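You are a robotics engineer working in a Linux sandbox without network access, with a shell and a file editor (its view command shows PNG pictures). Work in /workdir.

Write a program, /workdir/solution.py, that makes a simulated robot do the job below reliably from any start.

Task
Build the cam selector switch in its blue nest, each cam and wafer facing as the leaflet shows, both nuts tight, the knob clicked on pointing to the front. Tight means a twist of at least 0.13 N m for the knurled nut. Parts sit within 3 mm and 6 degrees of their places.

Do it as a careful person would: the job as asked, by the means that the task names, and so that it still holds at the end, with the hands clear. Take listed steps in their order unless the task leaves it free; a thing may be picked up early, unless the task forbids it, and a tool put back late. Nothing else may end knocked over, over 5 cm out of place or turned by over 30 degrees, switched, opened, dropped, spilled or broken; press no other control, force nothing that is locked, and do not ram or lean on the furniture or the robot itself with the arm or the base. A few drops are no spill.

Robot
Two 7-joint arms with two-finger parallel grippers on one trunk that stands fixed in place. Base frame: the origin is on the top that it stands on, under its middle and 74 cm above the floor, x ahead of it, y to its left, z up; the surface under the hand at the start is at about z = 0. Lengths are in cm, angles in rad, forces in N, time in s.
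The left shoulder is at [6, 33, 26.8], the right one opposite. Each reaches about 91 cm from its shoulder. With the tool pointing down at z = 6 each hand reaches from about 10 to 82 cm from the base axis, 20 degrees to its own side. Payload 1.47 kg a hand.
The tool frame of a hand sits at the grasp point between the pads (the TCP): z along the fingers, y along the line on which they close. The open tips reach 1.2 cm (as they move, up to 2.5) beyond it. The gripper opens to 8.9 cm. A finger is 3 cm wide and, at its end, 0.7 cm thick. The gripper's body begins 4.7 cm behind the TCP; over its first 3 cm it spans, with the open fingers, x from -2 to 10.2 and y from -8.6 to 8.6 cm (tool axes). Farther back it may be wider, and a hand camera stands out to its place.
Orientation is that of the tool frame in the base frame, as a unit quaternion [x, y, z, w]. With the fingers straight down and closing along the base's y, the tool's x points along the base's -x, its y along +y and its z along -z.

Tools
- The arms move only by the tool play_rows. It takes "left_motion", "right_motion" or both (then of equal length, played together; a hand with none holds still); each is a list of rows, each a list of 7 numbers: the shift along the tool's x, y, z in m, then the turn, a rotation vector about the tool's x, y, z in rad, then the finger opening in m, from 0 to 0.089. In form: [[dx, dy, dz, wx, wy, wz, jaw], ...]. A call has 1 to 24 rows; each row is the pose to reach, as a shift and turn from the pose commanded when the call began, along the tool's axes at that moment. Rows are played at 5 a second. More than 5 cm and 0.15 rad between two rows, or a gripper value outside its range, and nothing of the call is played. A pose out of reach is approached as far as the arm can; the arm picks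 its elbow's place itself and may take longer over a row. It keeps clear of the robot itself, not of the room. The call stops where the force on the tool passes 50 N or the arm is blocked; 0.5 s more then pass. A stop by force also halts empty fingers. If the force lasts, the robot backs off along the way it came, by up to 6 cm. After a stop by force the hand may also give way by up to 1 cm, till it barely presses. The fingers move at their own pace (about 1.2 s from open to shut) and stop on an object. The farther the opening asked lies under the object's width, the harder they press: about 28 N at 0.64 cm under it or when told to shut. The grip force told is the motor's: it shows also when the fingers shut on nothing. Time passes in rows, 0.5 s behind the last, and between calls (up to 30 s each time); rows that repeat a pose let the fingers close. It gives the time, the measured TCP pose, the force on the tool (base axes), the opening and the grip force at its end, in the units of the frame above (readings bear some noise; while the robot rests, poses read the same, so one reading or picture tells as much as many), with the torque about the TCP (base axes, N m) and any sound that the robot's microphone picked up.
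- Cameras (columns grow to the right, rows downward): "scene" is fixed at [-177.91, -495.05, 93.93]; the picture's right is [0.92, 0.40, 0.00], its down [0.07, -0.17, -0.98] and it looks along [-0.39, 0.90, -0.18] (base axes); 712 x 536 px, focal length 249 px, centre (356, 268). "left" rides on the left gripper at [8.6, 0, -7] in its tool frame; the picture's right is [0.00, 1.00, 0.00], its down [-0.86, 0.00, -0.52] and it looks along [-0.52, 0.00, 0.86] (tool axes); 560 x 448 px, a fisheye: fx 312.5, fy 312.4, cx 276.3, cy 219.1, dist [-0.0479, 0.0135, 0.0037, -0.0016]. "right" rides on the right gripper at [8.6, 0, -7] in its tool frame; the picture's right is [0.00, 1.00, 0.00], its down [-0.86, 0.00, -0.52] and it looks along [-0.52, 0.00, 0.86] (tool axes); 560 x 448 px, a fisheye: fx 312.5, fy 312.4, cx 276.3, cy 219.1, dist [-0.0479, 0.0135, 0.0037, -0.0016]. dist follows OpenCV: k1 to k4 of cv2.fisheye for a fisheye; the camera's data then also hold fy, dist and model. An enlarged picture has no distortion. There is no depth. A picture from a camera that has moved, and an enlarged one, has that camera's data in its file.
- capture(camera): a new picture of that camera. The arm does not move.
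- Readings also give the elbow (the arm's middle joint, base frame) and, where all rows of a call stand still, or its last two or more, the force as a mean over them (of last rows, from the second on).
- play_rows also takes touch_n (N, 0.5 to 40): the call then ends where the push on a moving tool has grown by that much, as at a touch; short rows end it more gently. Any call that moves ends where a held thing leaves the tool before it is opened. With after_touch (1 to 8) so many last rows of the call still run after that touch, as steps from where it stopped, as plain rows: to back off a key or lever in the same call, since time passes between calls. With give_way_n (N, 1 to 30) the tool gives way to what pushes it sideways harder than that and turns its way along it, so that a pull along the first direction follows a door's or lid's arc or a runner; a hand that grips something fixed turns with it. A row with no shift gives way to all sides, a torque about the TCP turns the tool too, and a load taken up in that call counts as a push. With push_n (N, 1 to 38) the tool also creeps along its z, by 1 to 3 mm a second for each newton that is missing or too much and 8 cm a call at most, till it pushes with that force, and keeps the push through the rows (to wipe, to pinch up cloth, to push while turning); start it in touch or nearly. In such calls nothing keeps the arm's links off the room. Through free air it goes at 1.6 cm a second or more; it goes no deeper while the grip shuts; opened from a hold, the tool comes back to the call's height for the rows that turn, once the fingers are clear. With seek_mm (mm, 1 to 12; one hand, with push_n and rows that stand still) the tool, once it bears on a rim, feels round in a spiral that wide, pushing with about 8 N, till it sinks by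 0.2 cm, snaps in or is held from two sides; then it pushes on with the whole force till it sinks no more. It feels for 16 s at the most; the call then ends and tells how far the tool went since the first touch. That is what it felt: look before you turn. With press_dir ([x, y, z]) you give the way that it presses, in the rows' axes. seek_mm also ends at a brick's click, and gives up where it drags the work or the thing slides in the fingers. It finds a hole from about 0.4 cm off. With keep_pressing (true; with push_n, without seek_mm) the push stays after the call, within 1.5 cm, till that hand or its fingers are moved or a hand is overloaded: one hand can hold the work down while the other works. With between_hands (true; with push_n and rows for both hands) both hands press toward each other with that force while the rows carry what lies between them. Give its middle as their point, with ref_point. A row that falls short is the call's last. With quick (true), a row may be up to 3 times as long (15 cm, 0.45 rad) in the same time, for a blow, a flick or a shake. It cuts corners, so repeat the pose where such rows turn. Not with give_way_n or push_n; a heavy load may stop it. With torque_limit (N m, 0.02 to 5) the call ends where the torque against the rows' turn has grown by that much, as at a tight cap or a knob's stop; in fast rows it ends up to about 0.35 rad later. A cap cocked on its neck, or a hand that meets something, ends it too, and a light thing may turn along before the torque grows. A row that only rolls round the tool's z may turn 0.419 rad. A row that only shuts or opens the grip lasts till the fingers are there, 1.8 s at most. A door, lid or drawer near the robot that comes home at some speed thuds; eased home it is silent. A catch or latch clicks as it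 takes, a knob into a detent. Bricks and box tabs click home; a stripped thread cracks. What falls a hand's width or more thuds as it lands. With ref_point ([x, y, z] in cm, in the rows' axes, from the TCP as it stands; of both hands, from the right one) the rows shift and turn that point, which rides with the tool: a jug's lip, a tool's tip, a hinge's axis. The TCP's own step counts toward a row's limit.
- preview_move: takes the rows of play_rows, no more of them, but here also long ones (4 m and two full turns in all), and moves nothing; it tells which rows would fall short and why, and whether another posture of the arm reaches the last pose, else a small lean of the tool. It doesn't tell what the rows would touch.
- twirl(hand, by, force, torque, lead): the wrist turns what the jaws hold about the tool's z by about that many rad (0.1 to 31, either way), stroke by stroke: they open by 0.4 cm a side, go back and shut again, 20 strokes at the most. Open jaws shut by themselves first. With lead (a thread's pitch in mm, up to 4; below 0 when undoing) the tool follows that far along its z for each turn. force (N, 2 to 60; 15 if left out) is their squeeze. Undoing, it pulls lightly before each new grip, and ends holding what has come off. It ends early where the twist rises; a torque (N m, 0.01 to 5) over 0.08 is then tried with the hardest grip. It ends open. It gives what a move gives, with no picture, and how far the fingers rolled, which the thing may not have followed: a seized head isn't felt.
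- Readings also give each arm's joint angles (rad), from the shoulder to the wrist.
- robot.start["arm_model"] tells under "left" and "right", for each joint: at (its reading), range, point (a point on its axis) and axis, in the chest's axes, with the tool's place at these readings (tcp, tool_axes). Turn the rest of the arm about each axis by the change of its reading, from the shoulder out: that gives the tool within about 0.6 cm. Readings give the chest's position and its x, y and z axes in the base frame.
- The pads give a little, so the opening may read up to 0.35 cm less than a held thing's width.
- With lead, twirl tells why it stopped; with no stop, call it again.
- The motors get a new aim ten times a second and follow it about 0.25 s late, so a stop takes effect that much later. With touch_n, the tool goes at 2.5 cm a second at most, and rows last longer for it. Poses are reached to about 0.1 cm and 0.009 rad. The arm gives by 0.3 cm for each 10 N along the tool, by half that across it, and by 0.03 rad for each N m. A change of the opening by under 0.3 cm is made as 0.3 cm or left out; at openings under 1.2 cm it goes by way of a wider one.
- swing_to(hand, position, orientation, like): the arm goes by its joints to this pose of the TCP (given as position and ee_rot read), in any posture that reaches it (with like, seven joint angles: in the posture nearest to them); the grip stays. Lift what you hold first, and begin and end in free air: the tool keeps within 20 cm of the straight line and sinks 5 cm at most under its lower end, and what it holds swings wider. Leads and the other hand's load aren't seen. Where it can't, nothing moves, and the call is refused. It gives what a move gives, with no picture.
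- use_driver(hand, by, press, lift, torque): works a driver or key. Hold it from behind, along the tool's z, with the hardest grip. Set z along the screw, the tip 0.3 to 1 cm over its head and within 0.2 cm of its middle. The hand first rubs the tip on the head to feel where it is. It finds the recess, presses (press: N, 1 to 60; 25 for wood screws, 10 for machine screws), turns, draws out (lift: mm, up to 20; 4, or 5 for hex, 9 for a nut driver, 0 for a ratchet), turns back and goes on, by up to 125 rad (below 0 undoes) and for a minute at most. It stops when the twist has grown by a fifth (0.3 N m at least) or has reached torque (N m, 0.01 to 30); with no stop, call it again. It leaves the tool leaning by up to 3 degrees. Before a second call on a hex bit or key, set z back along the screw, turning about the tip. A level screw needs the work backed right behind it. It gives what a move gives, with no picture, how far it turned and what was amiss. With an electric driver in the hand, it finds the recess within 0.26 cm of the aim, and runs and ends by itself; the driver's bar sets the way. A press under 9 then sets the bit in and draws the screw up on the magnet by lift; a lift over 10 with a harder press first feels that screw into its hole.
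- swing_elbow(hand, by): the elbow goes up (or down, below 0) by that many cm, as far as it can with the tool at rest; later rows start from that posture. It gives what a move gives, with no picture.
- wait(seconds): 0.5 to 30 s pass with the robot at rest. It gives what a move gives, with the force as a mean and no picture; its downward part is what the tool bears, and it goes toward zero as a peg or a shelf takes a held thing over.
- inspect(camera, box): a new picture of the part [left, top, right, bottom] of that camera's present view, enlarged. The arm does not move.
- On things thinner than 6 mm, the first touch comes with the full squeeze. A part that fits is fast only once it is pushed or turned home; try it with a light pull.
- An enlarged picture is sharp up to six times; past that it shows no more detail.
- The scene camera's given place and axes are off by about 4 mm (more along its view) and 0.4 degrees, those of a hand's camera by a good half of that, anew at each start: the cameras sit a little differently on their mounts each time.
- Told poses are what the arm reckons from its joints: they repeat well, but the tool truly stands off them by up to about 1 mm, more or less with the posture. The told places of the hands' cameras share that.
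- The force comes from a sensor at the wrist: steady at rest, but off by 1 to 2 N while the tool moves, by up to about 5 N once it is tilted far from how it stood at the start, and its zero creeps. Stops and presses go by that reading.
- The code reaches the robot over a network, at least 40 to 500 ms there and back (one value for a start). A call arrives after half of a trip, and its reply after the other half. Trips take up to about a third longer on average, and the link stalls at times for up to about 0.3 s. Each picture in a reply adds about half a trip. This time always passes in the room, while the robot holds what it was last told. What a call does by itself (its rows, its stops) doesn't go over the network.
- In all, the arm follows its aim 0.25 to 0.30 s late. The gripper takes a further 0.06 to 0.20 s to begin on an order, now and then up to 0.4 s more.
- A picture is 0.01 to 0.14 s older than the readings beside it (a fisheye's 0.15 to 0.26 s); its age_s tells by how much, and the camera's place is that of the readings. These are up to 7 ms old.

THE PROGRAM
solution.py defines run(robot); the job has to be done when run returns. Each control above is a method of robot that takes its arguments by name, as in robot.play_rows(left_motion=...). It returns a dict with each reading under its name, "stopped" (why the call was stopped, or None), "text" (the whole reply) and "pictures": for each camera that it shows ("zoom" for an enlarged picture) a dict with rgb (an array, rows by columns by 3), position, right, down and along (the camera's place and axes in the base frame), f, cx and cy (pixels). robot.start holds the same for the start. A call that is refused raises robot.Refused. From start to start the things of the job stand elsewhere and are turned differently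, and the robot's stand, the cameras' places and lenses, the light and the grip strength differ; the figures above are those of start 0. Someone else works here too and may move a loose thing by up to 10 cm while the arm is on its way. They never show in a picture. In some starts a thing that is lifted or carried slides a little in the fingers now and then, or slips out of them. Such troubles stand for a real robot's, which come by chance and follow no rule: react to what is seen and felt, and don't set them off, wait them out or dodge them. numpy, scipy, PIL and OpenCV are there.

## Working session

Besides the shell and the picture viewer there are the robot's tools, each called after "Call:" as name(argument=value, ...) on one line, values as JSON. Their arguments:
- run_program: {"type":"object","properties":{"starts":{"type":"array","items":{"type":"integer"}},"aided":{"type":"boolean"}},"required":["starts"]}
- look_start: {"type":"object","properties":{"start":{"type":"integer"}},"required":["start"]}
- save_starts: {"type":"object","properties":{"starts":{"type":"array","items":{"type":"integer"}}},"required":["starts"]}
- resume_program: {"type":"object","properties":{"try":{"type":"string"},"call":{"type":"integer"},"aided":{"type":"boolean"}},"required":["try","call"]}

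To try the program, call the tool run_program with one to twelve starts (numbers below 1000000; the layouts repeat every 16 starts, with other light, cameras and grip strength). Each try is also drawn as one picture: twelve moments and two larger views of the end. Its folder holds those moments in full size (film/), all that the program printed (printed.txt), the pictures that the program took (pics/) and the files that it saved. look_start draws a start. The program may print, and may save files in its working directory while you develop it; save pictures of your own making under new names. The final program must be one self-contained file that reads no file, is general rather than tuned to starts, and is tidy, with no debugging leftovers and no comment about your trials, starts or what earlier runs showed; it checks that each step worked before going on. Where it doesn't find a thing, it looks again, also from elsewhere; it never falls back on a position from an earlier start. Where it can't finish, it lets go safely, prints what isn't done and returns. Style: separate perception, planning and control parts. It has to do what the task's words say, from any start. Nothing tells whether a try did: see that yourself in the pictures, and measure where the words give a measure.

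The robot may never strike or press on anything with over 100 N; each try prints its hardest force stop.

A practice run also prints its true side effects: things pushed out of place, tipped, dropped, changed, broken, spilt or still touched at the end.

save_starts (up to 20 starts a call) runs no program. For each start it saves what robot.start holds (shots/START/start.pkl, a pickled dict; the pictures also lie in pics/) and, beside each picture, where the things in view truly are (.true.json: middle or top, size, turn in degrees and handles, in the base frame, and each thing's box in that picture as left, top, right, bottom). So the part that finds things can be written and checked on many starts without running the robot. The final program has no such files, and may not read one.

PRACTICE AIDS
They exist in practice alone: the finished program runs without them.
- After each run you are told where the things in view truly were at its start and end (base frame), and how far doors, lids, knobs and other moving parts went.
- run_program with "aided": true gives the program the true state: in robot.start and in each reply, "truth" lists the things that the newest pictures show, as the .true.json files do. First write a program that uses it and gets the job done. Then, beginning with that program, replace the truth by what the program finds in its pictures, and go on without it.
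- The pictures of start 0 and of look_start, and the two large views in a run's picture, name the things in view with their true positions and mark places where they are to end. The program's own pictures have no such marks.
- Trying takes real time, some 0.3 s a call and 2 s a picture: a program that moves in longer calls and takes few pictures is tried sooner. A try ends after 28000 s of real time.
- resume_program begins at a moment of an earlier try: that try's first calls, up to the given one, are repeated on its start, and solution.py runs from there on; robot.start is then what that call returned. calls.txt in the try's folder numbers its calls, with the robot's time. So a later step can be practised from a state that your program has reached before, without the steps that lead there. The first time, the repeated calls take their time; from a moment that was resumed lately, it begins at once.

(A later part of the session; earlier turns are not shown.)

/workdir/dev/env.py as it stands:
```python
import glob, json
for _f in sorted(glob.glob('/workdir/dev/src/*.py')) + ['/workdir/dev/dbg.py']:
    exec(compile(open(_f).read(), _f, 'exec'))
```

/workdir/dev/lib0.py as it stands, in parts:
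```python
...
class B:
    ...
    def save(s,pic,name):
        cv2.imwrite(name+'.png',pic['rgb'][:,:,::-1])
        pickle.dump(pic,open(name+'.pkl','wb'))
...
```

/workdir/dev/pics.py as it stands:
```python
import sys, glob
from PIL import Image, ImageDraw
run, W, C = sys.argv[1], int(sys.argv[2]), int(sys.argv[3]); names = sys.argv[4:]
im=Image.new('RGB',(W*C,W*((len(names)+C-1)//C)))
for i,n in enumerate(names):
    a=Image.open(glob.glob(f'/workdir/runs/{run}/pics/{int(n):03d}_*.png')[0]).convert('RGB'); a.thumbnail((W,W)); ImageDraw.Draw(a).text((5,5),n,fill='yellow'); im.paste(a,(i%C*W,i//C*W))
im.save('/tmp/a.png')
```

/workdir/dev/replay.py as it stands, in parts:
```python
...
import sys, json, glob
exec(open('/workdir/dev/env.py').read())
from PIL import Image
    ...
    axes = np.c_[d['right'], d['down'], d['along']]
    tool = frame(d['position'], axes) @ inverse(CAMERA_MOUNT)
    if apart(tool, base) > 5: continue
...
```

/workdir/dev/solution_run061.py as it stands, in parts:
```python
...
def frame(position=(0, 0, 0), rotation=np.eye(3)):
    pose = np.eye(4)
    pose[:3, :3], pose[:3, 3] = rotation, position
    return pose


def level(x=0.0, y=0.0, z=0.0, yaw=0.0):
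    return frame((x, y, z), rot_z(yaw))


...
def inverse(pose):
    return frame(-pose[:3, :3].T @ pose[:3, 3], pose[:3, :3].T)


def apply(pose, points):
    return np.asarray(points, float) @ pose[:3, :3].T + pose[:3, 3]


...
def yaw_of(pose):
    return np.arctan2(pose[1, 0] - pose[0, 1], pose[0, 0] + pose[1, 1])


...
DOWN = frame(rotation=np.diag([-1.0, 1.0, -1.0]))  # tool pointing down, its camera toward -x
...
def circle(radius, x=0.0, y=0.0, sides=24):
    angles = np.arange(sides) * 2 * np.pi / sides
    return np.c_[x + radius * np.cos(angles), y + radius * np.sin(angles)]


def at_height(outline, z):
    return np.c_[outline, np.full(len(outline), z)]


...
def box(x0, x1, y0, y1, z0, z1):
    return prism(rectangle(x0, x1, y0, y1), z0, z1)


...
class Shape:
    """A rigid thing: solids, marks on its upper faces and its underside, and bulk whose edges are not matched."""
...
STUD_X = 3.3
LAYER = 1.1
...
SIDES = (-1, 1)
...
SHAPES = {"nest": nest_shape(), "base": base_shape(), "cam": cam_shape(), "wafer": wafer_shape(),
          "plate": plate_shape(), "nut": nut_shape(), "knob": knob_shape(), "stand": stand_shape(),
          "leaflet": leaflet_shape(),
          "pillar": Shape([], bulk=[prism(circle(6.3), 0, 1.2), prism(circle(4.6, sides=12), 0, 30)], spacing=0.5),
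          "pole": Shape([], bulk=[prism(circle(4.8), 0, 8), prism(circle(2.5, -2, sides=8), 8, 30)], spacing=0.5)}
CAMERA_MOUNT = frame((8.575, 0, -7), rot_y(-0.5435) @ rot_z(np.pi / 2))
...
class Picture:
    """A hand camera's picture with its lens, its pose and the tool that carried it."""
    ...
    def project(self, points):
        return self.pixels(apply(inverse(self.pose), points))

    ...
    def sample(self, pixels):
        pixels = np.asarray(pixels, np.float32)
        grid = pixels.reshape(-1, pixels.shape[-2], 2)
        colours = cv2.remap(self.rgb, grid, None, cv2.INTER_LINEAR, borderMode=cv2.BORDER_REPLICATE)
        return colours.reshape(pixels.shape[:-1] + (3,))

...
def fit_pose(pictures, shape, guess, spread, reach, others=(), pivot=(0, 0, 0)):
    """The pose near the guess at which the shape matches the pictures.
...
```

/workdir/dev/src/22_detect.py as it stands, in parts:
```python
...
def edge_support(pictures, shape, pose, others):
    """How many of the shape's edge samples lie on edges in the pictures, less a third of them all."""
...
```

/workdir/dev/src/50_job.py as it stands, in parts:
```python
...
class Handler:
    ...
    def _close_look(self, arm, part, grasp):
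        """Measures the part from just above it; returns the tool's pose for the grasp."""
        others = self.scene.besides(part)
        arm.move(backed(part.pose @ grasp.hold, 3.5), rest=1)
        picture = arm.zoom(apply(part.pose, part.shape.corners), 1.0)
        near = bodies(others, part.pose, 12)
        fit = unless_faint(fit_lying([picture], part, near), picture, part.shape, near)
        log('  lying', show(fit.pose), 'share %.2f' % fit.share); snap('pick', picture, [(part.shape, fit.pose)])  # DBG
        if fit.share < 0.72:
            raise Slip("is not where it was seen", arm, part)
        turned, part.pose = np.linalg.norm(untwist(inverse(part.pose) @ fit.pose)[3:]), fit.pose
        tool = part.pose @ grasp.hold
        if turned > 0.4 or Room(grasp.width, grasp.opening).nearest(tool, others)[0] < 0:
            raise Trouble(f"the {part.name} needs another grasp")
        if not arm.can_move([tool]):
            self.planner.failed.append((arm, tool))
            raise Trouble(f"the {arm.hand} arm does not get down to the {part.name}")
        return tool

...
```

Call:
run_program(starts=[153,148,149,154,155,156,157,158,159,160,161,169])

```text
start 153: the program ran to its end; ended at 1043 s after 626 calls; force stops 0; side effects: none; picture: runs/062_start153/film.png
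truly, at the start (base frame, cm): oven thermostat middle [11.4, -8.5, 5.1], turned 171.0 degrees; red switch cam middle [12.9, -19.8, 0.5], turned -64.0 degrees; contact wafer middle [18.1, 23.8, 0.5], turned -100.0 degrees; yellow switch cam middle [26.9, -39.2, 0.5], turned -42.0 degrees; contact wafer middle [44.2, 26.5, 0.5], turned -45.0 degrees; blue switch cam middle [21.4, -22.4, 0.5], turned -140.0 degrees; contact wafer middle [21.5, 39.3, 0.5], turned -68.0 degrees; green switch cam middle [32.7, -28.8, 0.5], turned 59.0 degrees; contact wafer middle [33.7, 41.3, 0.5], turned -78.0 degrees; selector front plate middle [30.3, -23.4, 1.7], turned -56.0 degrees; knurled nut middle [34.6, -12.4, 0.6], turned -96.0 degrees; selector knob middle [32.9, -45.2, 1.0], turned -142.0 degrees; selector switch leaflet middle [48.4, -8.2, 13.3], turned -86.0 degrees
truly, at the end (base frame, cm): oven thermostat middle [30.7, -3.0, 6.3], turned -92.0 degrees; contact wafer middle [30.0, -3.0, 6.8], turned -92.0 degrees; contact wafer middle [30.0, -3.0, 4.6], turned -92.0 degrees; contact wafer middle [30.0, -2.9, 7.9], turned -92.0 degrees; contact wafer middle [30.0, -2.9, 5.7], turned -92.0 degrees; selector front plate middle [30.6, -3.0, 9.2], turned -92.0 degrees; knurled nut middle [30.6, 0.3, 9.3], turned 156.0 degrees; knurled nut middle [30.4, -6.3, 9.3], turned 30.0 degrees; selector knob middle [30.5, -3.0, 11.1], turned -92.0 degrees
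The switch is built.

start 148: the program ran to its end; ended at 1123 s after 614 calls; force stops 0; side effects: none; picture: runs/062_start148/film.png
truly, at the start (base frame, cm): oven thermostat middle [18.5, -7.3, 5.1], turned 49.0 degrees; red switch cam middle [15.1, -34.3, 0.5], turned 107.0 degrees; contact wafer middle [19.0, 8.9, 0.5], turned 58.0 degrees; yellow switch cam middle [33.5, -54.6, 0.5], turned -5.0 degrees; contact wafer middle [41.7, 5.7, 0.5], turned -79.0 degrees; blue switch cam middle [20.3, -48.8, 0.5], turned 145.0 degrees; contact wafer middle [21.9, 24.6, 0.5], turned -114.0 degrees; green switch cam middle [19.8, -32.1, 0.5], turned 102.0 degrees; contact wafer middle [36.9, 27.6, 0.5], turned -62.0 degrees; selector front plate middle [27.4, -26.1, 1.9], turned 50.0 degrees; knurled nut middle [36.3, -29.0, 0.6], turned 74.0 degrees; knurled nut middle [30.5, -36.1, 0.6], turned 133.0 degrees; selector knob middle [23.8, -55.5, 1.0], turned -108.0 degrees; selector switch leaflet middle [56.4, -30.6, 13.3], turned -105.0 degrees
truly, at the end (base frame, cm): oven thermostat middle [30.7, -18.0, 6.3], turned -92.0 degrees; red switch cam middle [30.2, -17.9, 4.6], turned 178.0 degrees; contact wafer middle [30.0, -18.0, 5.7], turned -92.0 degrees; yellow switch cam middle [30.5, -17.7, 5.7], turned 88.0 degrees; contact wafer middle [30.0, -18.0, 4.6], turned -92.0 degrees; blue switch cam middle [30.9, -18.0, 6.7], turned -2.0 degrees; contact wafer middle [30.0, -18.0, 6.8], turned -92.0 degrees; green switch cam middle [30.5, -18.3, 7.8], turned -92.0 degrees; contact wafer middle [30.0, -18.0, 7.9], turned -92.0 degrees; selector front plate middle [30.5, -18.0, 9.2], turned 88.0 degrees; knurled nut middle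 [30.6, -14.7, 9.3], turned 148.0 degrees; knurled nut middle [30.4, -21.3, 9.3], turned 108.0 degrees; selector knob middle [30.5, -18.0, 11.1], turned -92.0 degrees
Trying again: the wafer slipped out of the fingers.
The switch is built.

start 149: the program ran to its end; ended at 1002 s after 557 calls; force stops 0; side effects: none; picture: runs/062_start149/film.png
truly, at the start (base frame, cm): oven thermostat middle [46.8, 19.5, 5.1], turned 132.0 degrees; red switch cam middle [15.9, -30.1, 0.5], turned -68.0 degrees; contact wafer middle [19.7, 12.2, 0.5], turned -113.0 degrees; yellow switch cam middle [24.8, -28.3, 0.5], turned -40.0 degrees; contact wafer middle [34.4, 25.0, 0.5], turned -101.0 degrees; blue switch cam middle [11.7, -23.9, 0.5], turned -137.0 degrees; contact wafer middle [25.8, 37.2, 0.5], turned -101.0 degrees; green switch cam middle [29.4, -22.6, 0.5], turned 37.0 degrees; contact wafer middle [45.6, 36.1, 0.5], turned -123.0 degrees; selector front plate middle [38.8, -33.6, 0.7], turned 73.0 degrees; knurled nut middle [36.8, -13.4, 0.6], turned 35.0 degrees; knurled nut middle [41.2, -10.8, 0.6], turned -121.0 degrees; selector knob middle [38.7, -42.3, 1.0], turned 46.0 degrees; selector switch leaflet middle [56.8, -13.1, 13.3], turned -88.0 degrees
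truly, at the end (base frame, cm): oven thermostat middle [30.7, -3.0, 6.3], turned -92.0 degrees; red switch cam middle [30.1, -3.0, 4.6], turned 178.0 degrees; contact wafer middle [30.0, -3.0, 4.6], turned -92.0 degrees; yellow switch cam middle [30.5, -2.6, 5.7], turned 88.0 degrees; contact wafer middle [30.0, -2.9, 5.7], turned -92.0 degrees; blue switch cam middle [30.8, -3.0, 6.7], turned -2.0 degrees; contact wafer middle [30.0, -2.9, 7.9], turned -92.0 degrees; green switch cam middle [30.5, -3.3, 7.8], turned -92.0 degrees; contact wafer middle [30.0, -2.9, 6.8], turned -92.0 degrees; selector front plate middle [30.5, -3.0, 9.2], turned 88.0 degrees; knurled nut middle [30.6, 0.3, 9.3], turned -70.0 degrees; knurled nut middle [30.4, -6.3, 9.3], turned 38.0 degrees; selector knob middle [30.5, -3.0, 11.1], turned -92.0 degrees
The switch is built.

start 154: the program ran to its end; ended at 905 s after 540 calls; force stops 0; side effects: none; picture: runs/062_start154/film.png
truly, at the start (base frame, cm): oven thermostat middle [8.7, 15.8, 5.1], turned 163.0 degrees; red switch cam middle [11.1, -2.3, 0.5], turned -75.0 degrees; contact wafer middle [20.9, 38.6, 0.5], turned -102.0 degrees; yellow switch cam middle [17.9, -16.7, 0.5], turned -117.0 degrees; contact wafer middle [34.5, 38.7, 0.5], turned 156.0 degrees; blue switch cam middle [25.2, -8.7, 0.5], turned -139.0 degrees; contact wafer middle [18.0, 55.3, 0.5], turned -100.0 degrees; green switch cam middle [43.2, -9.4, 0.5], turned 79.0 degrees; contact wafer middle [40.6, 60.2, 0.5], turned 94.0 degrees; selector front plate middle [41.8, 24.4, 0.7], turned -158.0 degrees; knurled nut middle [40.6, 9.3, 0.6], turned -54.0 degrees; knurled nut middle [35.8, 5.6, 0.6], turned -118.0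 degrees; selector knob middle [29.1, -25.2, 1.0], turned -30.0 degrees; selector switch leaflet middle [60.7, 19.3, 13.3], turned -90.0 degrees
truly, at the end (base frame, cm): oven thermostat middle [30.7, 17.0, 6.3], turned -92.0 degrees; red switch cam middle [30.2, 17.0, 4.6], turned 177.0 degrees; contact wafer middle [30.0, 17.0, 7.9], turned -92.0 degrees; yellow switch cam middle [30.5, 17.3, 5.7], turned 88.0 degrees; contact wafer middle [30.1, 17.1, 4.6], turned -92.0 degrees; blue switch cam middle [30.9, 17.0, 6.7], turned -2.0 degrees; contact wafer middle [30.0, 17.0, 5.7], turned -92.0 degrees; green switch cam middle [30.5, 16.7, 7.8], turned -92.0 degrees; contact wafer middle [30.0, 17.1, 6.8], turned -92.0 degrees; selector front plate middle [30.5, 17.0, 9.2], turned 89.0 degrees; knurled nut middle [30.6, 20.3, 9.3], turned 21.0 degrees; knurled nut middle [30.4, 13.7, 9.3], turned -48.0 degrees; selector knob middle [30.5, 17.0, 11.1], turned -92.0 degrees
Trying again: the wafer is not where it was seen.
The switch is built.

start 155: the program ran to its end; ended at 944 s after 597 calls; force stops 0; side effects: none; picture: runs/062_start155/film.png
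truly, at the start (base frame, cm): oven thermostat middle [21.1, 3.9, 5.1], turned 52.0 degrees; red switch cam middle [19.9, -35.6, 0.5], turned -77.0 degrees; contact wafer middle [21.1, 18.8, 0.5], turned -72.0 degrees; yellow switch cam middle [37.3, -47.8, 0.5], turned -5.0 degrees; contact wafer middle [38.6, 9.5, 0.5], turned -93.0 degrees; blue switch cam middle [32.0, -50.6, 0.5], turned 60.0 degrees; contact wafer middle [21.3, 32.1, 0.5], turned -21.0 degrees; green switch cam middle [27.1, -39.8, 0.5], turned 92.0 degrees; contact wafer middle [33.8, 23.3, 0.5], turned -93.0 degrees; selector front plate middle [14.5, -17.2, 0.7], turned -85.0 degrees; knurled nut middle [34.8, -25.2, 0.6], turned 81.0 degrees; knurled nut middle [39.5, -22.4, 0.6], turned -123.0 degrees; selector knob middle [27.8, -57.3, 1.0], turned 79.0 degrees; selector switch leaflet middle [57.3, -0.9, 13.3], turned -99.0 degrees
truly, at the end (base frame, cm): oven thermostat middle [30.7, -13.0, 6.3], turned -92.0 degrees; contact wafer middle [30.0, -13.0, 5.7], turned -92.0 degrees; yellow switch cam middle [30.5, -12.7, 5.7], turned 88.0 degrees; contact wafer middle [30.0, -13.0, 4.6], turned -92.0 degrees; blue switch cam middle [30.9, -13.0, 6.7], turned -2.0 degrees; contact wafer middle [30.0, -13.0, 7.9], turned -92.0 degrees; green switch cam middle [30.5, -13.3, 7.8], turned -92.0 degrees; contact wafer middle [30.0, -13.0, 6.8], turned -92.0 degrees; selector front plate middle [30.5, -13.0, 9.2], turned -92.0 degrees; knurled nut middle [30.6, -9.7, 9.3], turned 151.0 degrees; knurled nut middle [30.4, -16.3, 9.3], turned -54.0 degrees; selector knob middle [30.5, -13.0, 11.1], turned -92.0 degrees
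Trying again: the plate is not where it was seen.
Trying again: the plate slipped out of the fingers.
The switch is built.

start 156: the program ran to its end; ended at 1017 s after 634 calls; force stops 0; side effects: none; picture: runs/062_start156/film.png
truly, at the start (base frame, cm): oven thermostat middle [18.0, -1.3, 5.1], turned 17.0 degrees; red switch cam middle [29.0, -21.6, 0.5], turned -104.0 degrees; contact wafer middle [21.3, 22.2, 0.5], turned -99.0 degrees; yellow switch cam middle [29.3, -39.9, 0.5], turned 19.0 degrees; contact wafer middle [36.3, 16.1, 0.5], turned 40.0 degrees; blue switch cam middle [18.4, -38.6, 0.5], turned -94.0 degrees; contact wafer middle [22.1, 40.1, 0.5], turned 7.0 degrees; green switch cam middle [29.3, -32.6, 0.5], turned -7.0 degrees; contact wafer middle [33.4, 35.0, 0.5], turned -112.0 degrees; selector front plate middle [15.1, -19.1, 0.7], turned 144.0 degrees; knurled nut middle [39.5, -9.4, 0.6], turned -20.0 degrees; knurled nut middle [37.9, -17.0, 0.6], turned -75.0 degrees; selector knob middle [33.4, -46.4, 1.0], turned -115.0 degrees; selector switch leaflet middle [58.2, -10.0, 13.3], turned -96.0 degrees
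truly, at the end (base frame, cm): oven thermostat middle [30.7, -3.0, 6.3], turned -92.0 degrees; red switch cam middle [30.1, -2.9, 4.6], turned 178.0 degrees; contact wafer middle [30.0, -2.9, 5.7], turned 88.0 degrees; yellow switch cam middle [30.5, -2.6, 5.7], turned 88.0 degrees; contact wafer middle [30.0, -3.0, 4.6], turned -92.0 degrees; blue switch cam middle [30.8, -3.0, 6.7], turned -2.0 degrees; contact wafer middle [30.0, -3.0, 7.9], turned -92.0 degrees; contact wafer middle [30.0, -3.0, 6.8], turned -92.0 degrees; selector front plate middle [30.5, -3.0, 9.2], turned 88.0 degrees; knurled nut middle [30.6, 0.3, 9.3], turned -129.0 degrees; knurled nut middle [30.4, -6.3, 9.3], turned -7.0 degrees; selector knob middle [30.5, -3.0, 11.1], turned -92.0 degrees
Trying again: the wafer slipped out of the fingers.
Trying again: the wafer slipped out of the fingers.
Trying again: the wafer slipped out of the fingers.
The switch is built.

start 157: the program ran to its end; ended at 1097 s after 644 calls; force stops 0; side effects: none; picture: runs/062_start157/film.png
truly, at the start (base frame, cm): oven thermostat middle [31.4, 13.9, 5.1], turned 33.0 degrees; red switch cam middle [19.1, -28.0, 0.5], turned -40.0 degrees; contact wafer middle [10.2, 15.2, 0.5], turned -114.0 degrees; yellow switch cam middle [37.8, -24.8, 0.5], turned -6.0 degrees; contact wafer middle [34.5, 26.0, 0.5], turned -129.0 degrees; blue switch cam middle [16.6, -36.1, 0.5], turned -95.0 degrees; contact wafer middle [24.3, 41.8, 0.5], turned 64.0 degrees; green switch cam middle [31.3, -22.3, 0.5], turned 54.0 degrees; contact wafer middle [39.7, 38.3, 0.5], turned 118.0 degrees; selector front plate middle [18.6, -7.3, 0.7], turned 14.0 degrees; knurled nut middle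 [37.6, -13.7, 0.6], turned 58.0 degrees; knurled nut middle [42.7, -14.7, 0.6], turned -77.0 degrees; selector knob middle [28.5, -44.4, 1.0], turned 122.0 degrees; selector switch leaflet middle [59.7, 2.0, 13.3], turned -86.0 degrees
truly, at the end (base frame, cm): oven thermostat middle [30.7, -3.0, 6.3], turned -92.0 degrees; red switch cam middle [30.2, -3.0, 4.6], turned 179.0 degrees; contact wafer middle [30.0, -3.0, 4.6], turned -92.0 degrees; yellow switch cam middle [30.6, -2.7, 5.7], turned 89.0 degrees; contact wafer middle [30.0, -3.0, 5.7], turned -92.0 degrees; blue switch cam middle [30.9, -3.0, 6.7], turned -2.0 degrees; contact wafer middle [30.0, -3.0, 7.9], turned -92.0 degrees; green switch cam middle [30.5, -3.4, 7.8], turned -92.0 degrees; contact wafer middle [30.0, -2.9, 6.8], turned -92.0 degrees; selector front plate middle [30.6, -3.0, 9.2], turned 88.0 degrees; knurled nut middle [30.6, 0.3, 9.3], turned 136.0 degrees; knurled nut middle [30.4, -6.3, 9.3], turned -6.0 degrees; selector knob middle [30.5, -3.0, 11.1], turned -91.0 degrees
Trying again: the blue cam is not at its seat.
The switch is built.

start 158: the program ran to its end; ended at 1355 s after 698 calls; force stops 0; side effects: none; picture: runs/062_start158/film.png
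truly, at the start (base frame, cm): oven thermostat middle [16.5, 5.5, 5.1], turned -144.0 degrees; red switch cam middle [16.5, -30.0, 0.5], turned -35.0 degrees; contact wafer middle [17.6, 19.8, 0.5], turned -106.0 degrees; yellow switch cam middle [29.6, -39.4, 0.5], turned 73.0 degrees; contact wafer middle [33.7, 15.3, 0.5], turned -87.0 degrees; blue switch cam middle [18.3, -41.6, 0.5], turned -92.0 degrees; contact wafer middle [22.5, 35.9, 0.5], turned -83.0 degrees; green switch cam middle [20.3, -35.9, 0.5], turned 49.0 degrees; contact wafer middle [34.5, 34.3, 0.5], turned -59.0 degrees; selector front plate middle [36.0, -29.0, 0.7], turned -3.0 degrees; knurled nut middle [38.4, -18.1, 0.6], turned -59.0 degrees; knurled nut middle [24.2, -18.2, 0.6], turned -62.0 degrees; selector knob middle [26.9, -45.6, 1.0], turned 81.0 degrees; selector switch leaflet middle [53.2, -7.8, 13.3], turned -85.0 degrees
truly, at the end (base frame, cm): oven thermostat middle [25.7, -8.0, 6.3], turned -92.0 degrees; red switch cam middle [25.2, -7.9, 4.6], turned 178.0 degrees; contact wafer middle [25.0, -7.9, 5.7], turned -92.0 degrees; yellow switch cam middle [25.5, -7.6, 5.7], turned 88.0 degrees; contact wafer middle [25.0, -7.9, 4.6], turned -92.0 degrees; contact wafer middle [25.0, -8.0, 7.9], turned -92.0 degrees; green switch cam middle [25.5, -8.3, 7.8], turned -92.0 degrees; contact wafer middle [25.0, -7.9, 6.8], turned -92.0 degrees; selector front plate middle [25.5, -8.0, 9.2], turned 88.0 degrees; knurled nut middle [25.4, -11.3, 9.3], turned 3.0 degrees; knurled nut middle [25.6, -4.7, 9.3], turned -86.0 degrees; selector knob middle [25.5, -8.0, 11.1], turned -92.0 degrees
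Trying again: the red cam slipped out of the fingers.
Trying again: there is no room to let go of the red cam.
Trying again: the plate slipped out of the fingers.
The switch is built.

start 159: the program ran to its end; ended at 1091 s after 610 calls; force stops 0; side effects: none; picture: runs/062_start159/film.png
truly, at the start (base frame, cm): oven thermostat middle [28.0, 10.7, 5.1], turned -66.0 degrees; red switch cam middle [17.3, -18.1, 0.5], turned 57.0 degrees; contact wafer middle [17.1, 14.7, 0.5], turned -106.0 degrees; yellow switch cam middle [42.1, -21.5, 0.5], turned -86.0 degrees; contact wafer middle [31.9, 26.2, 0.5], turned -96.0 degrees; blue switch cam middle [26.7, -35.0, 0.5], turned -99.0 degrees; contact wafer middle [19.5, 27.0, 0.5], turned -85.0 degrees; green switch cam middle [31.1, -22.0, 0.5], turned 79.0 degrees; contact wafer middle [52.0, 28.0, 0.5], turned -90.0 degrees; selector front plate middle [17.0, -11.1, 0.7], turned 177.0 degrees; knurled nut middle [44.4, -5.7, 0.6], turned 173.0 degrees; knurled nut middle [36.7, -21.8, 0.6], turned -99.0 degrees; selector knob middle [23.5, -48.4, 1.0], turned 96.0 degrees; selector switch leaflet middle [59.0, -0.9, 13.3], turned -92.0 degrees
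truly, at the end (base frame, cm): oven thermostat middle [30.7, -3.0, 6.3], turned -92.0 degrees; contact wafer middle [30.0, -3.0, 4.6], turned -92.0 degrees; contact wafer middle [30.0, -3.0, 5.7], turned -92.0 degrees; contact wafer middle [30.0, -3.0, 7.9], turned -92.0 degrees; contact wafer middle [30.0, -3.0, 6.8], turned -92.0 degrees; selector front plate middle [30.5, -3.0, 9.2], turned -92.0 degrees; knurled nut middle [30.6, 0.3, 9.3], turned -161.0 degrees; knurled nut middle [30.4, -6.3, 9.3], turned -126.0 degrees; selector knob middle [30.5, -3.0, 11.1], turned -92.0 degrees
Trying again: the nut slipped out of the fingers.
Trying again: the nut slipped out of the fingers.
The switch is built.

start 160: the program ran to its end; ended at 1006 s after 579 calls; force stops 0; side effects: none; picture: runs/062_start160/film.png
truly, at the start (base frame, cm): oven thermostat middle [14.8, -2.4, 5.1], turned -31.0 degrees; red switch cam middle [31.9, -17.7, 0.5], turned 26.0 degrees; contact wafer middle [15.1, 20.1, 0.5], turned -85.0 degrees; yellow switch cam middle [35.0, -32.6, 0.5], turned -46.0 degrees; contact wafer middle [41.6, 20.5, 0.5], turned -60.0 degrees; blue switch cam middle [19.3, -32.1, 0.5], turned -85.0 degrees; contact wafer middle [25.4, 42.2, 0.5], turned -139.0 degrees; green switch cam middle [30.4, -26.4, 0.5], turned -168.0 degrees; contact wafer middle [44.8, 40.4, 0.5], turned -109.0 degrees; selector front plate middle [29.9, 13.3, 0.7], turned 180.0 degrees; knurled nut middle [21.5, -13.0, 0.6], turned -128.0 degrees; knurled nut middle [44.2, -19.5, 0.6], turned -96.0 degrees; selector knob middle [25.1, -43.4, 1.0], turned 48.0 degrees; selector switch leaflet middle [60.2, -8.8, 13.3], turned -90.0 degrees
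truly, at the end (base frame, cm): oven thermostat middle [30.7, -3.0, 6.3], turned -92.0 degrees; red switch cam middle [30.2, -3.0, 4.6], turned 178.0 degrees; contact wafer middle [30.0, -3.0, 5.7], turned -92.0 degrees; contact wafer middle [30.0, -3.0, 4.6], turned -92.0 degrees; contact wafer middle [30.0, -3.0, 6.8], turned -92.0 degrees; contact wafer middle [30.0, -3.0, 7.9], turned -92.0 degrees; selector front plate middle [30.5, -3.0, 9.2], turned 88.0 degrees; knurled nut middle [30.6, 0.3, 9.3], turned -50.0 degrees; knurled nut middle [30.4, -6.3, 9.3], turned -119.0 degrees; selector knob middle [30.5, -3.0, 11.1], turned -91.0 degrees
Trying again: the base slipped out of the fingers.
Trying again: the wafer slipped out of the fingers.
The switch is built.

start 161: the program ran to its end; ended at 948 s after 580 calls; force stops 0; side effects: none; picture: runs/062_start161/film.png
truly, at the start (base frame, cm): oven thermostat middle [14.0, -7.8, 5.1], turned -141.0 degrees; red switch cam middle [20.7, -24.2, 0.5], turned -13.0 degrees; contact wafer middle [24.0, 7.6, 0.5], turned -95.0 degrees; yellow switch cam middle [33.4, -43.7, 0.5], turned 171.0 degrees; contact wafer middle [34.2, 6.3, 0.5], turned -101.0 degrees; blue switch cam middle [13.2, -45.5, 0.5], turned -79.0 degrees; contact wafer middle [22.1, 20.2, 0.5], turned -112.0 degrees; green switch cam middle [27.5, -41.1, 0.5], turned 52.0 degrees; contact wafer middle [37.3, 23.2, 0.5], turned -82.0 degrees; selector front plate middle [42.4, -16.9, 0.7], turned -68.0 degrees; knurled nut middle [34.5, -25.7, 0.6], turned -108.0 degrees; knurled nut middle [26.4, -35.1, 0.6], turned -128.0 degrees; selector knob middle [41.0, -53.7, 1.0], turned -118.0 degrees; selector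 switch leaflet middle [59.8, -20.7, 13.3], turned -94.0 degrees
truly, at the end (base frame, cm): oven thermostat middle [30.7, -13.0, 6.3], turned -92.0 degrees; red switch cam middle [30.1, -12.9, 4.6], turned 179.0 degrees; contact wafer middle [30.0, -12.9, 5.7], turned -92.0 degrees; yellow switch cam middle [30.5, -12.6, 5.7], turned 89.0 degrees; contact wafer middle [30.0, -12.9, 4.6], turned -92.0 degrees; contact wafer middle [30.0, -12.9, 6.8], turned -92.0 degrees; green switch cam middle [30.5, -13.3, 7.8], turned -92.0 degrees; contact wafer middle [30.0, -13.0, 7.9], turned -92.0 degrees; selector front plate middle [30.5, -13.0, 9.2], turned -92.0 degrees; knurled nut middle [30.6, -9.7, 9.3], turned -41.0 degrees; knurled nut middle [30.4, -16.3, 9.3], turned -58.0 degrees; selector knob middle [30.5, -13.0, 11.1], turned -92.0 degrees
The switch is built.

start 169: the program ran to its end; ended at 1073 s after 619 calls; force stops 0; side effects: none; picture: runs/062_start169/film.png
truly, at the start (base frame, cm): oven thermostat middle [11.4, -8.5, 5.1], turned 171.0 degrees; red switch cam middle [12.9, -19.9, 0.5], turned -64.0 degrees; contact wafer middle [18.1, 23.8, 0.5], turned -100.0 degrees; yellow switch cam middle [26.9, -39.2, 0.5], turned -42.0 degrees; contact wafer middle [44.2, 26.5, 0.5], turned -45.0 degrees; blue switch cam middle [21.4, -22.4, 0.5], turned -140.0 degrees; contact wafer middle [21.5, 39.3, 0.5], turned -68.0 degrees; green switch cam middle [32.7, -28.8, 0.5], turned 59.0 degrees; contact wafer middle [33.7, 41.3, 0.5], turned -78.0 degrees; selector front plate middle [30.3, -23.4, 1.7], turned -56.0 degrees; knurled nut middle [34.6, -12.4, 0.6], turned -96.0 degrees; selector knob middle [32.9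, -45.2, 1.0], turned -142.0 degrees; selector switch leaflet middle [48.4, -8.2, 13.3], turned -86.0 degrees
truly, at the end (base frame, cm): oven thermostat middle [30.7, -3.0, 6.3], turned -92.0 degrees; contact wafer middle [29.9, -2.9, 6.8], turned -92.0 degrees; contact wafer middle [30.0, -2.9, 4.6], turned -92.0 degrees; contact wafer middle [30.0, -2.9, 7.9], turned -92.0 degrees; contact wafer middle [30.0, -2.9, 5.7], turned -92.0 degrees; selector front plate middle [30.5, -3.0, 9.2], turned -92.0 degrees; knurled nut middle [30.6, 0.3, 9.3], turned -108.0 degrees; knurled nut middle [30.4, -6.3, 9.3], turned -144.0 degrees; selector knob middle [30.5, -3.0, 11.1], turned -93.0 degrees
The switch is built.
```

```bash
cd /workdir; ls runs/062_start156/pics | grep png | sed 's/.png//; s/_zoom//' | tr '\n' ' '; echo
N=$(ls runs/062_start156/pics | grep zoom.png | cut -c1-3 | awk '$1+0>=205 && $1+0<=420' | head -30 | tr '\n' ' '); echo $N; python3 dev/pics.py 062_start156 270 6 $N
```

```text
000_left 000_right 000_scene 006_left 009_left 013_left 017_left 023_right 027_right 031_right 035_right 042 046 049 054 058 070 073 077 081 085 093 106 114 121 133 141 148 161_left 164_left 168_left 171 174 178 184 195 204 207 216 227 234 241 254_right 257_right 260_right 263 267 270 276 286 295 298 305 315 324 334 336 344 352 365_left 368_left 371_left 374 378 381 386 397 405 408 417 427 434 443 453 462 472 480 484 490 500 509 515 525 579 586 596 643 651 661 669 686 
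207 216 227 234 241 263 267 270 276 286 295 298 305 315 324 334 336 344 352 374 378 381 386 397 405 408 417
```

View /tmp/a.png

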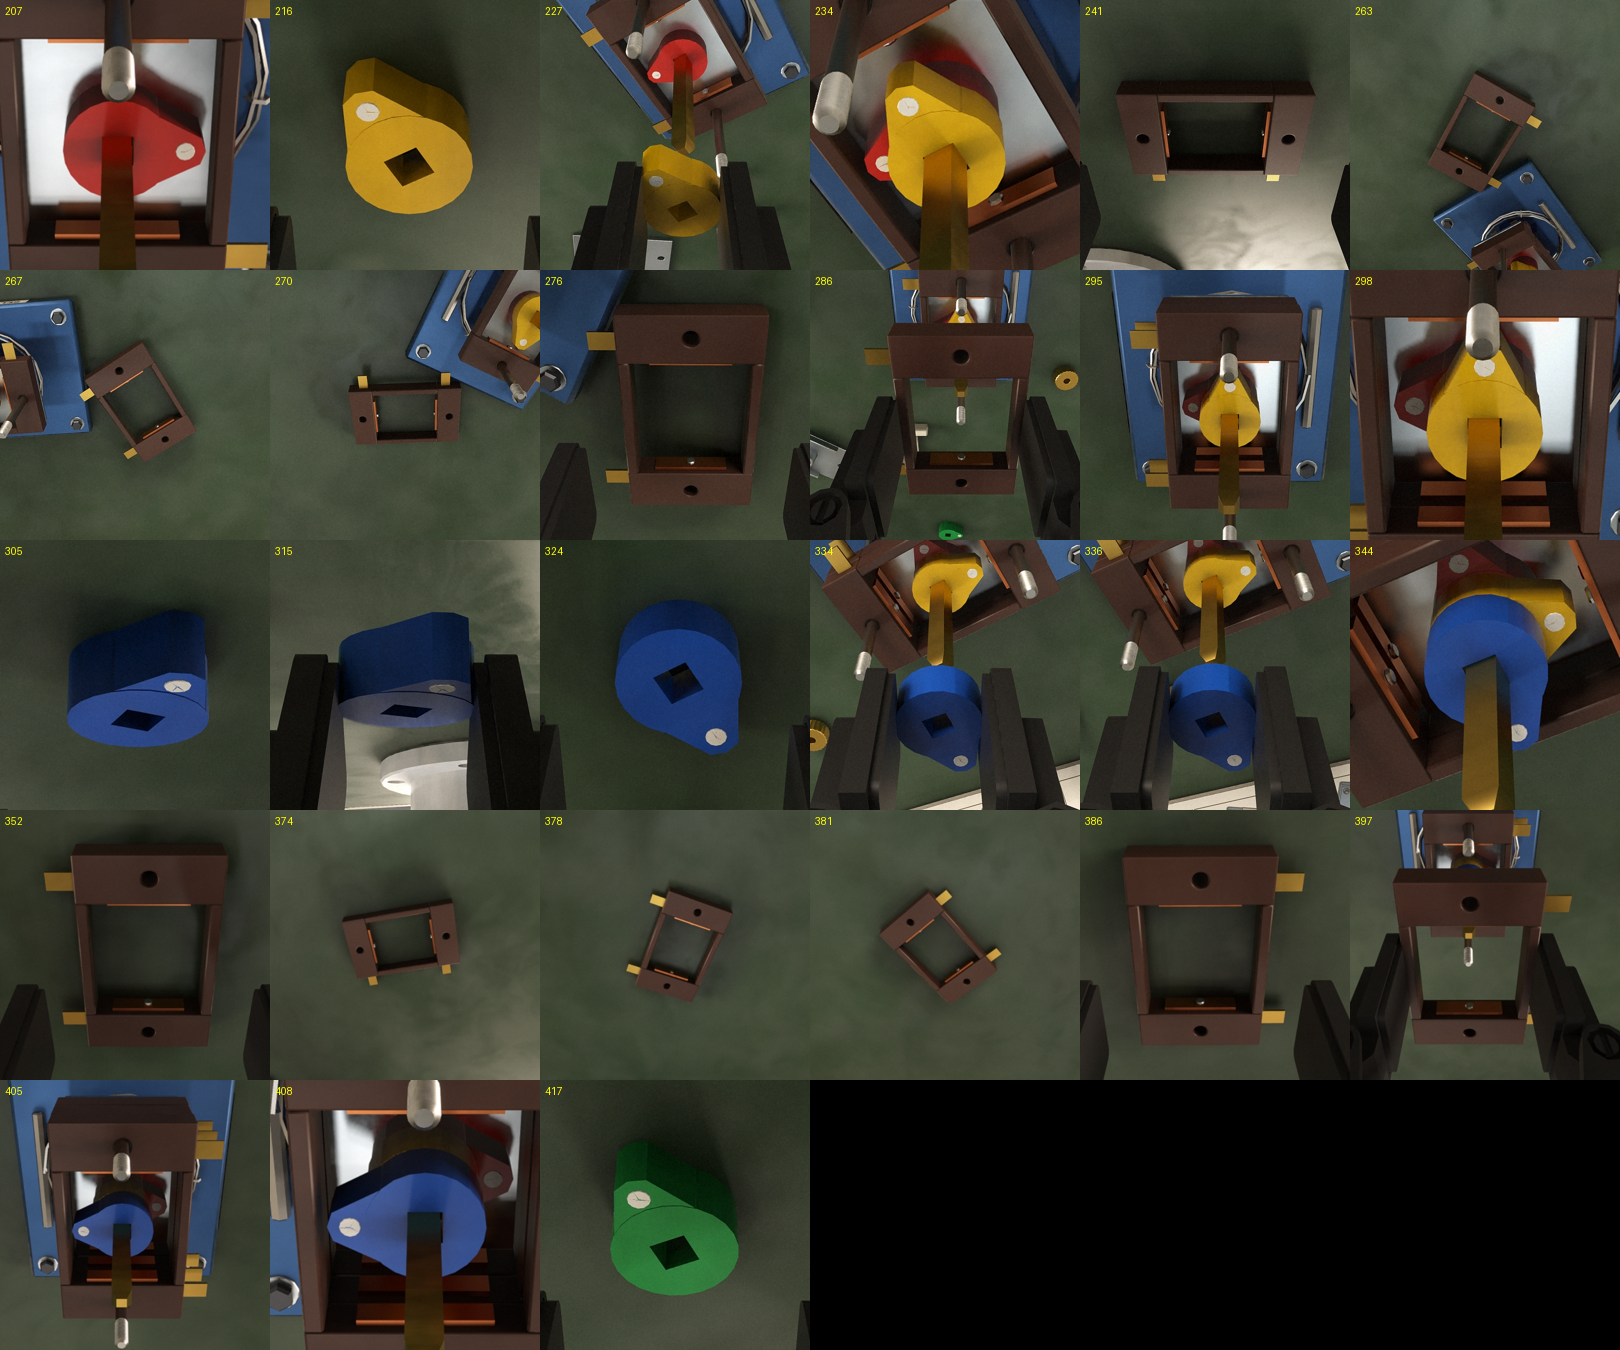

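```bash
cd /workdir; cat > /tmp/faces.py <<'EOF'
import sys, json, glob
exec(open('/workdir/dev/env.py').read())
from PIL import Image
run='062_start156'
def load(n):
    f=glob.glob(f'runs/{run}/pics/{n:03d}_zoom.json')[0]
    d=json.load(open(f)); d['rgb']=np.array(Image.open(f[:-4]+'png').convert('RGB'))
    tool=frame(d['position'],np.c_[d['right'],d['down'],d['along']])@inverse(CAMERA_MOUNT)
    return Picture(d,tool,5.86,np.eye(4))
W=SHAPES['wafer']; outs=[]
for n in (276,352,148,184,386,443):
    p=load(n); best=None
    for yaw in (0,np.pi):
        for dx in (-1,0,1):
            c=apply(p.tool,(dx,0,5.4)); g=level(c[0],c[1],0,yaw_of(p.tool@DOWN)+yaw)
            fit=fit_pose([p],W,g,(0.6,0.6,0.5,0.1,0.1,0.15),1.0); fit=fit_pose([p],W,fit.pose,(0.2,0.2,0.2,0.05,0.05,0.05),0.3)
            s=edge_support([p],W,fit.pose,[])
            if best is None or s>best[0]: best=(s,fit)
    fit=best[1]
    body=Shape(W.solids[:4],[at_height(circle(0.3,i*STUD_X,sides=16),LAYER) for i in SIDES],spacing=0.05)
    pose=fit_pose([p],body,fit.pose,(0.1,0.1,0.1,0.02,0.02,0.02),0.1).pose
    tabs=Shape([box(i*2.68,i*3.33,-3.46,-2.5,0.53,0.6) for i in SIDES],spacing=0.03)
    t=fit_pose([p],tabs,pose,(0,0,0.2,0,0,0),0.2,[(Shape(W.solids[:4]),pose)])
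    print(n,'share %.2f'%fit.share,'tab dz %.3f'%(t.pose[2,3]-pose[2,3]))
    g=np.mgrid[-4.6:4.6:0.01,-3.8:2.8:0.01]
    pts=np.dstack([g[0],g[1],np.full(g[0].shape,LAYER)])
    im=p.sample(p.project(apply(pose,pts.reshape(-1,3))).reshape(g[0].shape+(2,)))
    outs.append(np.clip(400*(im/255)**0.7,0,255).astype(np.uint8))
Image.fromarray(np.hstack(outs[:2])).save('/tmp/a.png')
EOF
python3 /tmp/faces.py
run() { python3 dev/replay.py 062_start$1 $2 $3 90 999 > /tmp/rep_$1.txt 2>&1; }
run 153 30.5 -3 & run 155 30.5 -13 & run 156 30.5 -3 & run 158 25.5 -8 & wait
run 159 30.5 -3 & run 160 30.5 -3 & run 161 30.5 -13 & run 169 30.5 -3 & wait
python3 - <<'EOF'
import re
for s in (153,155,156,158,159,160,161,169):
    last={}
    for line in open(f'/tmp/rep_{s}.txt'):
        for c,a,sh in re.findall(r'\| (\w+) cam (-?[\d.]+) \(([\d.]+)\)',line):
            if float(sh)>=0.88: last.setdefault(c,[]).append(round(float(a)-2,1))
    print(s,{c:v[-3:] for c,v in last.items()})
EOF
```

```text
276 share 1.00 tab dz 0.001
352 share 0.96 tab dz 0.045
148 share 0.98 tab dz 0.024
184 share 0.99 tab dz 0.023
386 share 0.97 tab dz 0.051
443 share 0.95 tab dz 0.006
153 {'red': [-0.1, -0.2, -0.1], 'yellow': [-0.3, -0.8], 'blue': [-0.3], 'green': [0.0]}
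155 {'red': [0.3, 0.1, 0.1], 'yellow': [-0.1, 0.1, -0.1], 'blue': [0.4, 0.3, 0.2], 'green': [0.2, 0.3, 0.0]}
156 {'red': [-0.3, -0.1, -0.7], 'yellow': [-0.4, 0.0, 0.1], 'blue': [-0.5, -0.5, -1.4], 'green': [0.0, 0.0, -0.2]}
158 {'red': [0.4, 0.4, 0.4], 'yellow': [-0.1, 0.4, 0.3], 'blue': [0.1, 0.1, 0.7], 'green': [-0.1, 0.2, 0.0]}
159 {'red': [0.3, 0.3, 0.2], 'yellow': [0.0, 0.0, 0.2], 'blue': [0.6, 0.4, 0.1], 'green': [0.0, -0.6]}
160 {'red': [0.6, 0.5, 0.7], 'yellow': [0.1, -0.3, 0.1], 'blue': [0.1, 0.1, -0.2], 'green': [0.1, 0.2]}
161 {'red': [0.3], 'yellow': [0.0, 0.3, 0.2], 'green': [-0.3, -0.2, -0.3], 'blue': [0.6, 0.5, -0.1]}
169 {'red': [-0.2, -0.5, -0.7], 'yellow': [-0.5, -0.5, -1.0], 'blue': [-0.1, -0.1, 0.8], 'green': [-0.5, -0.6, -0.6]}
```

View /tmp/a.png

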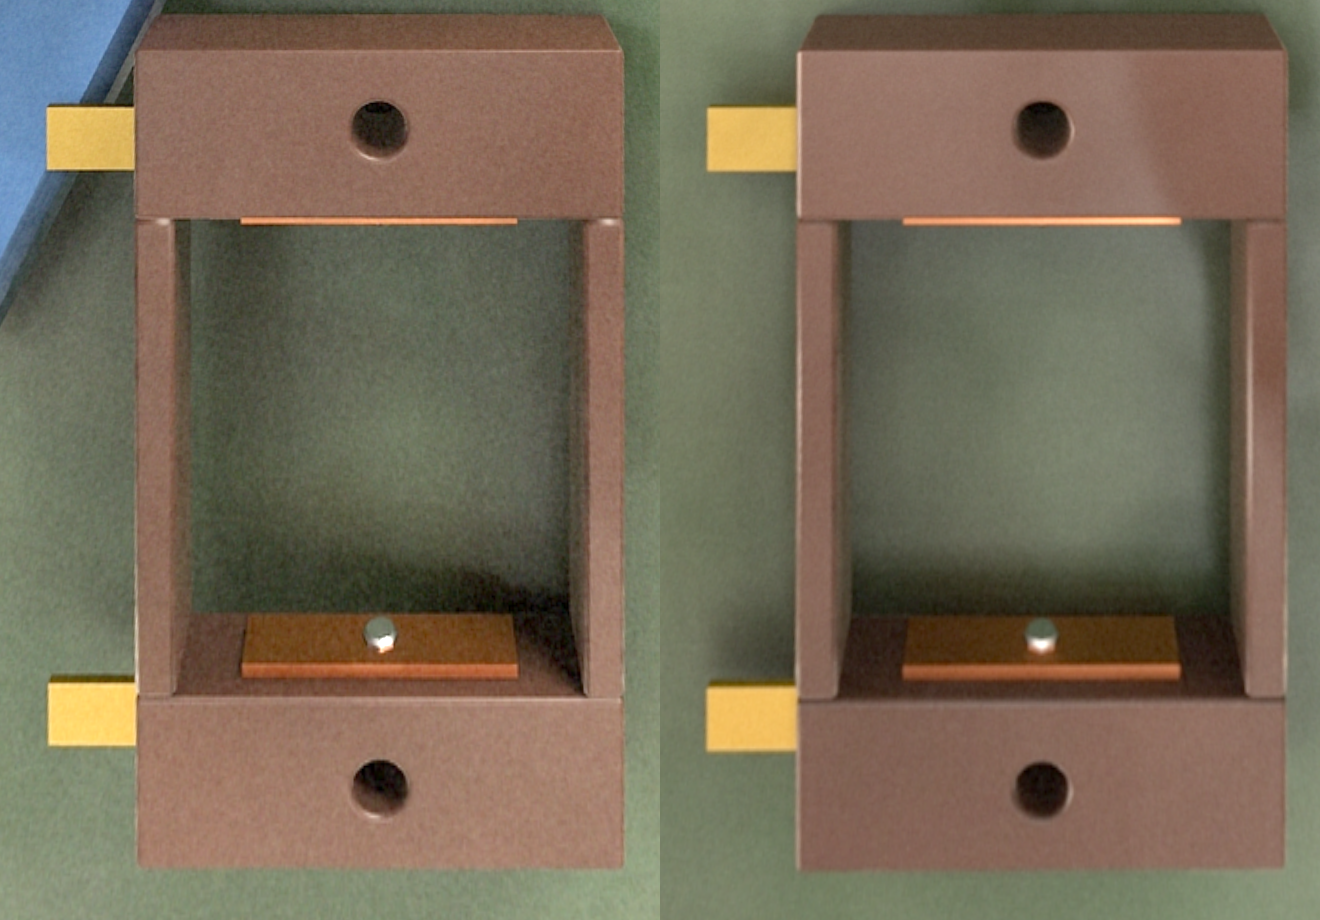

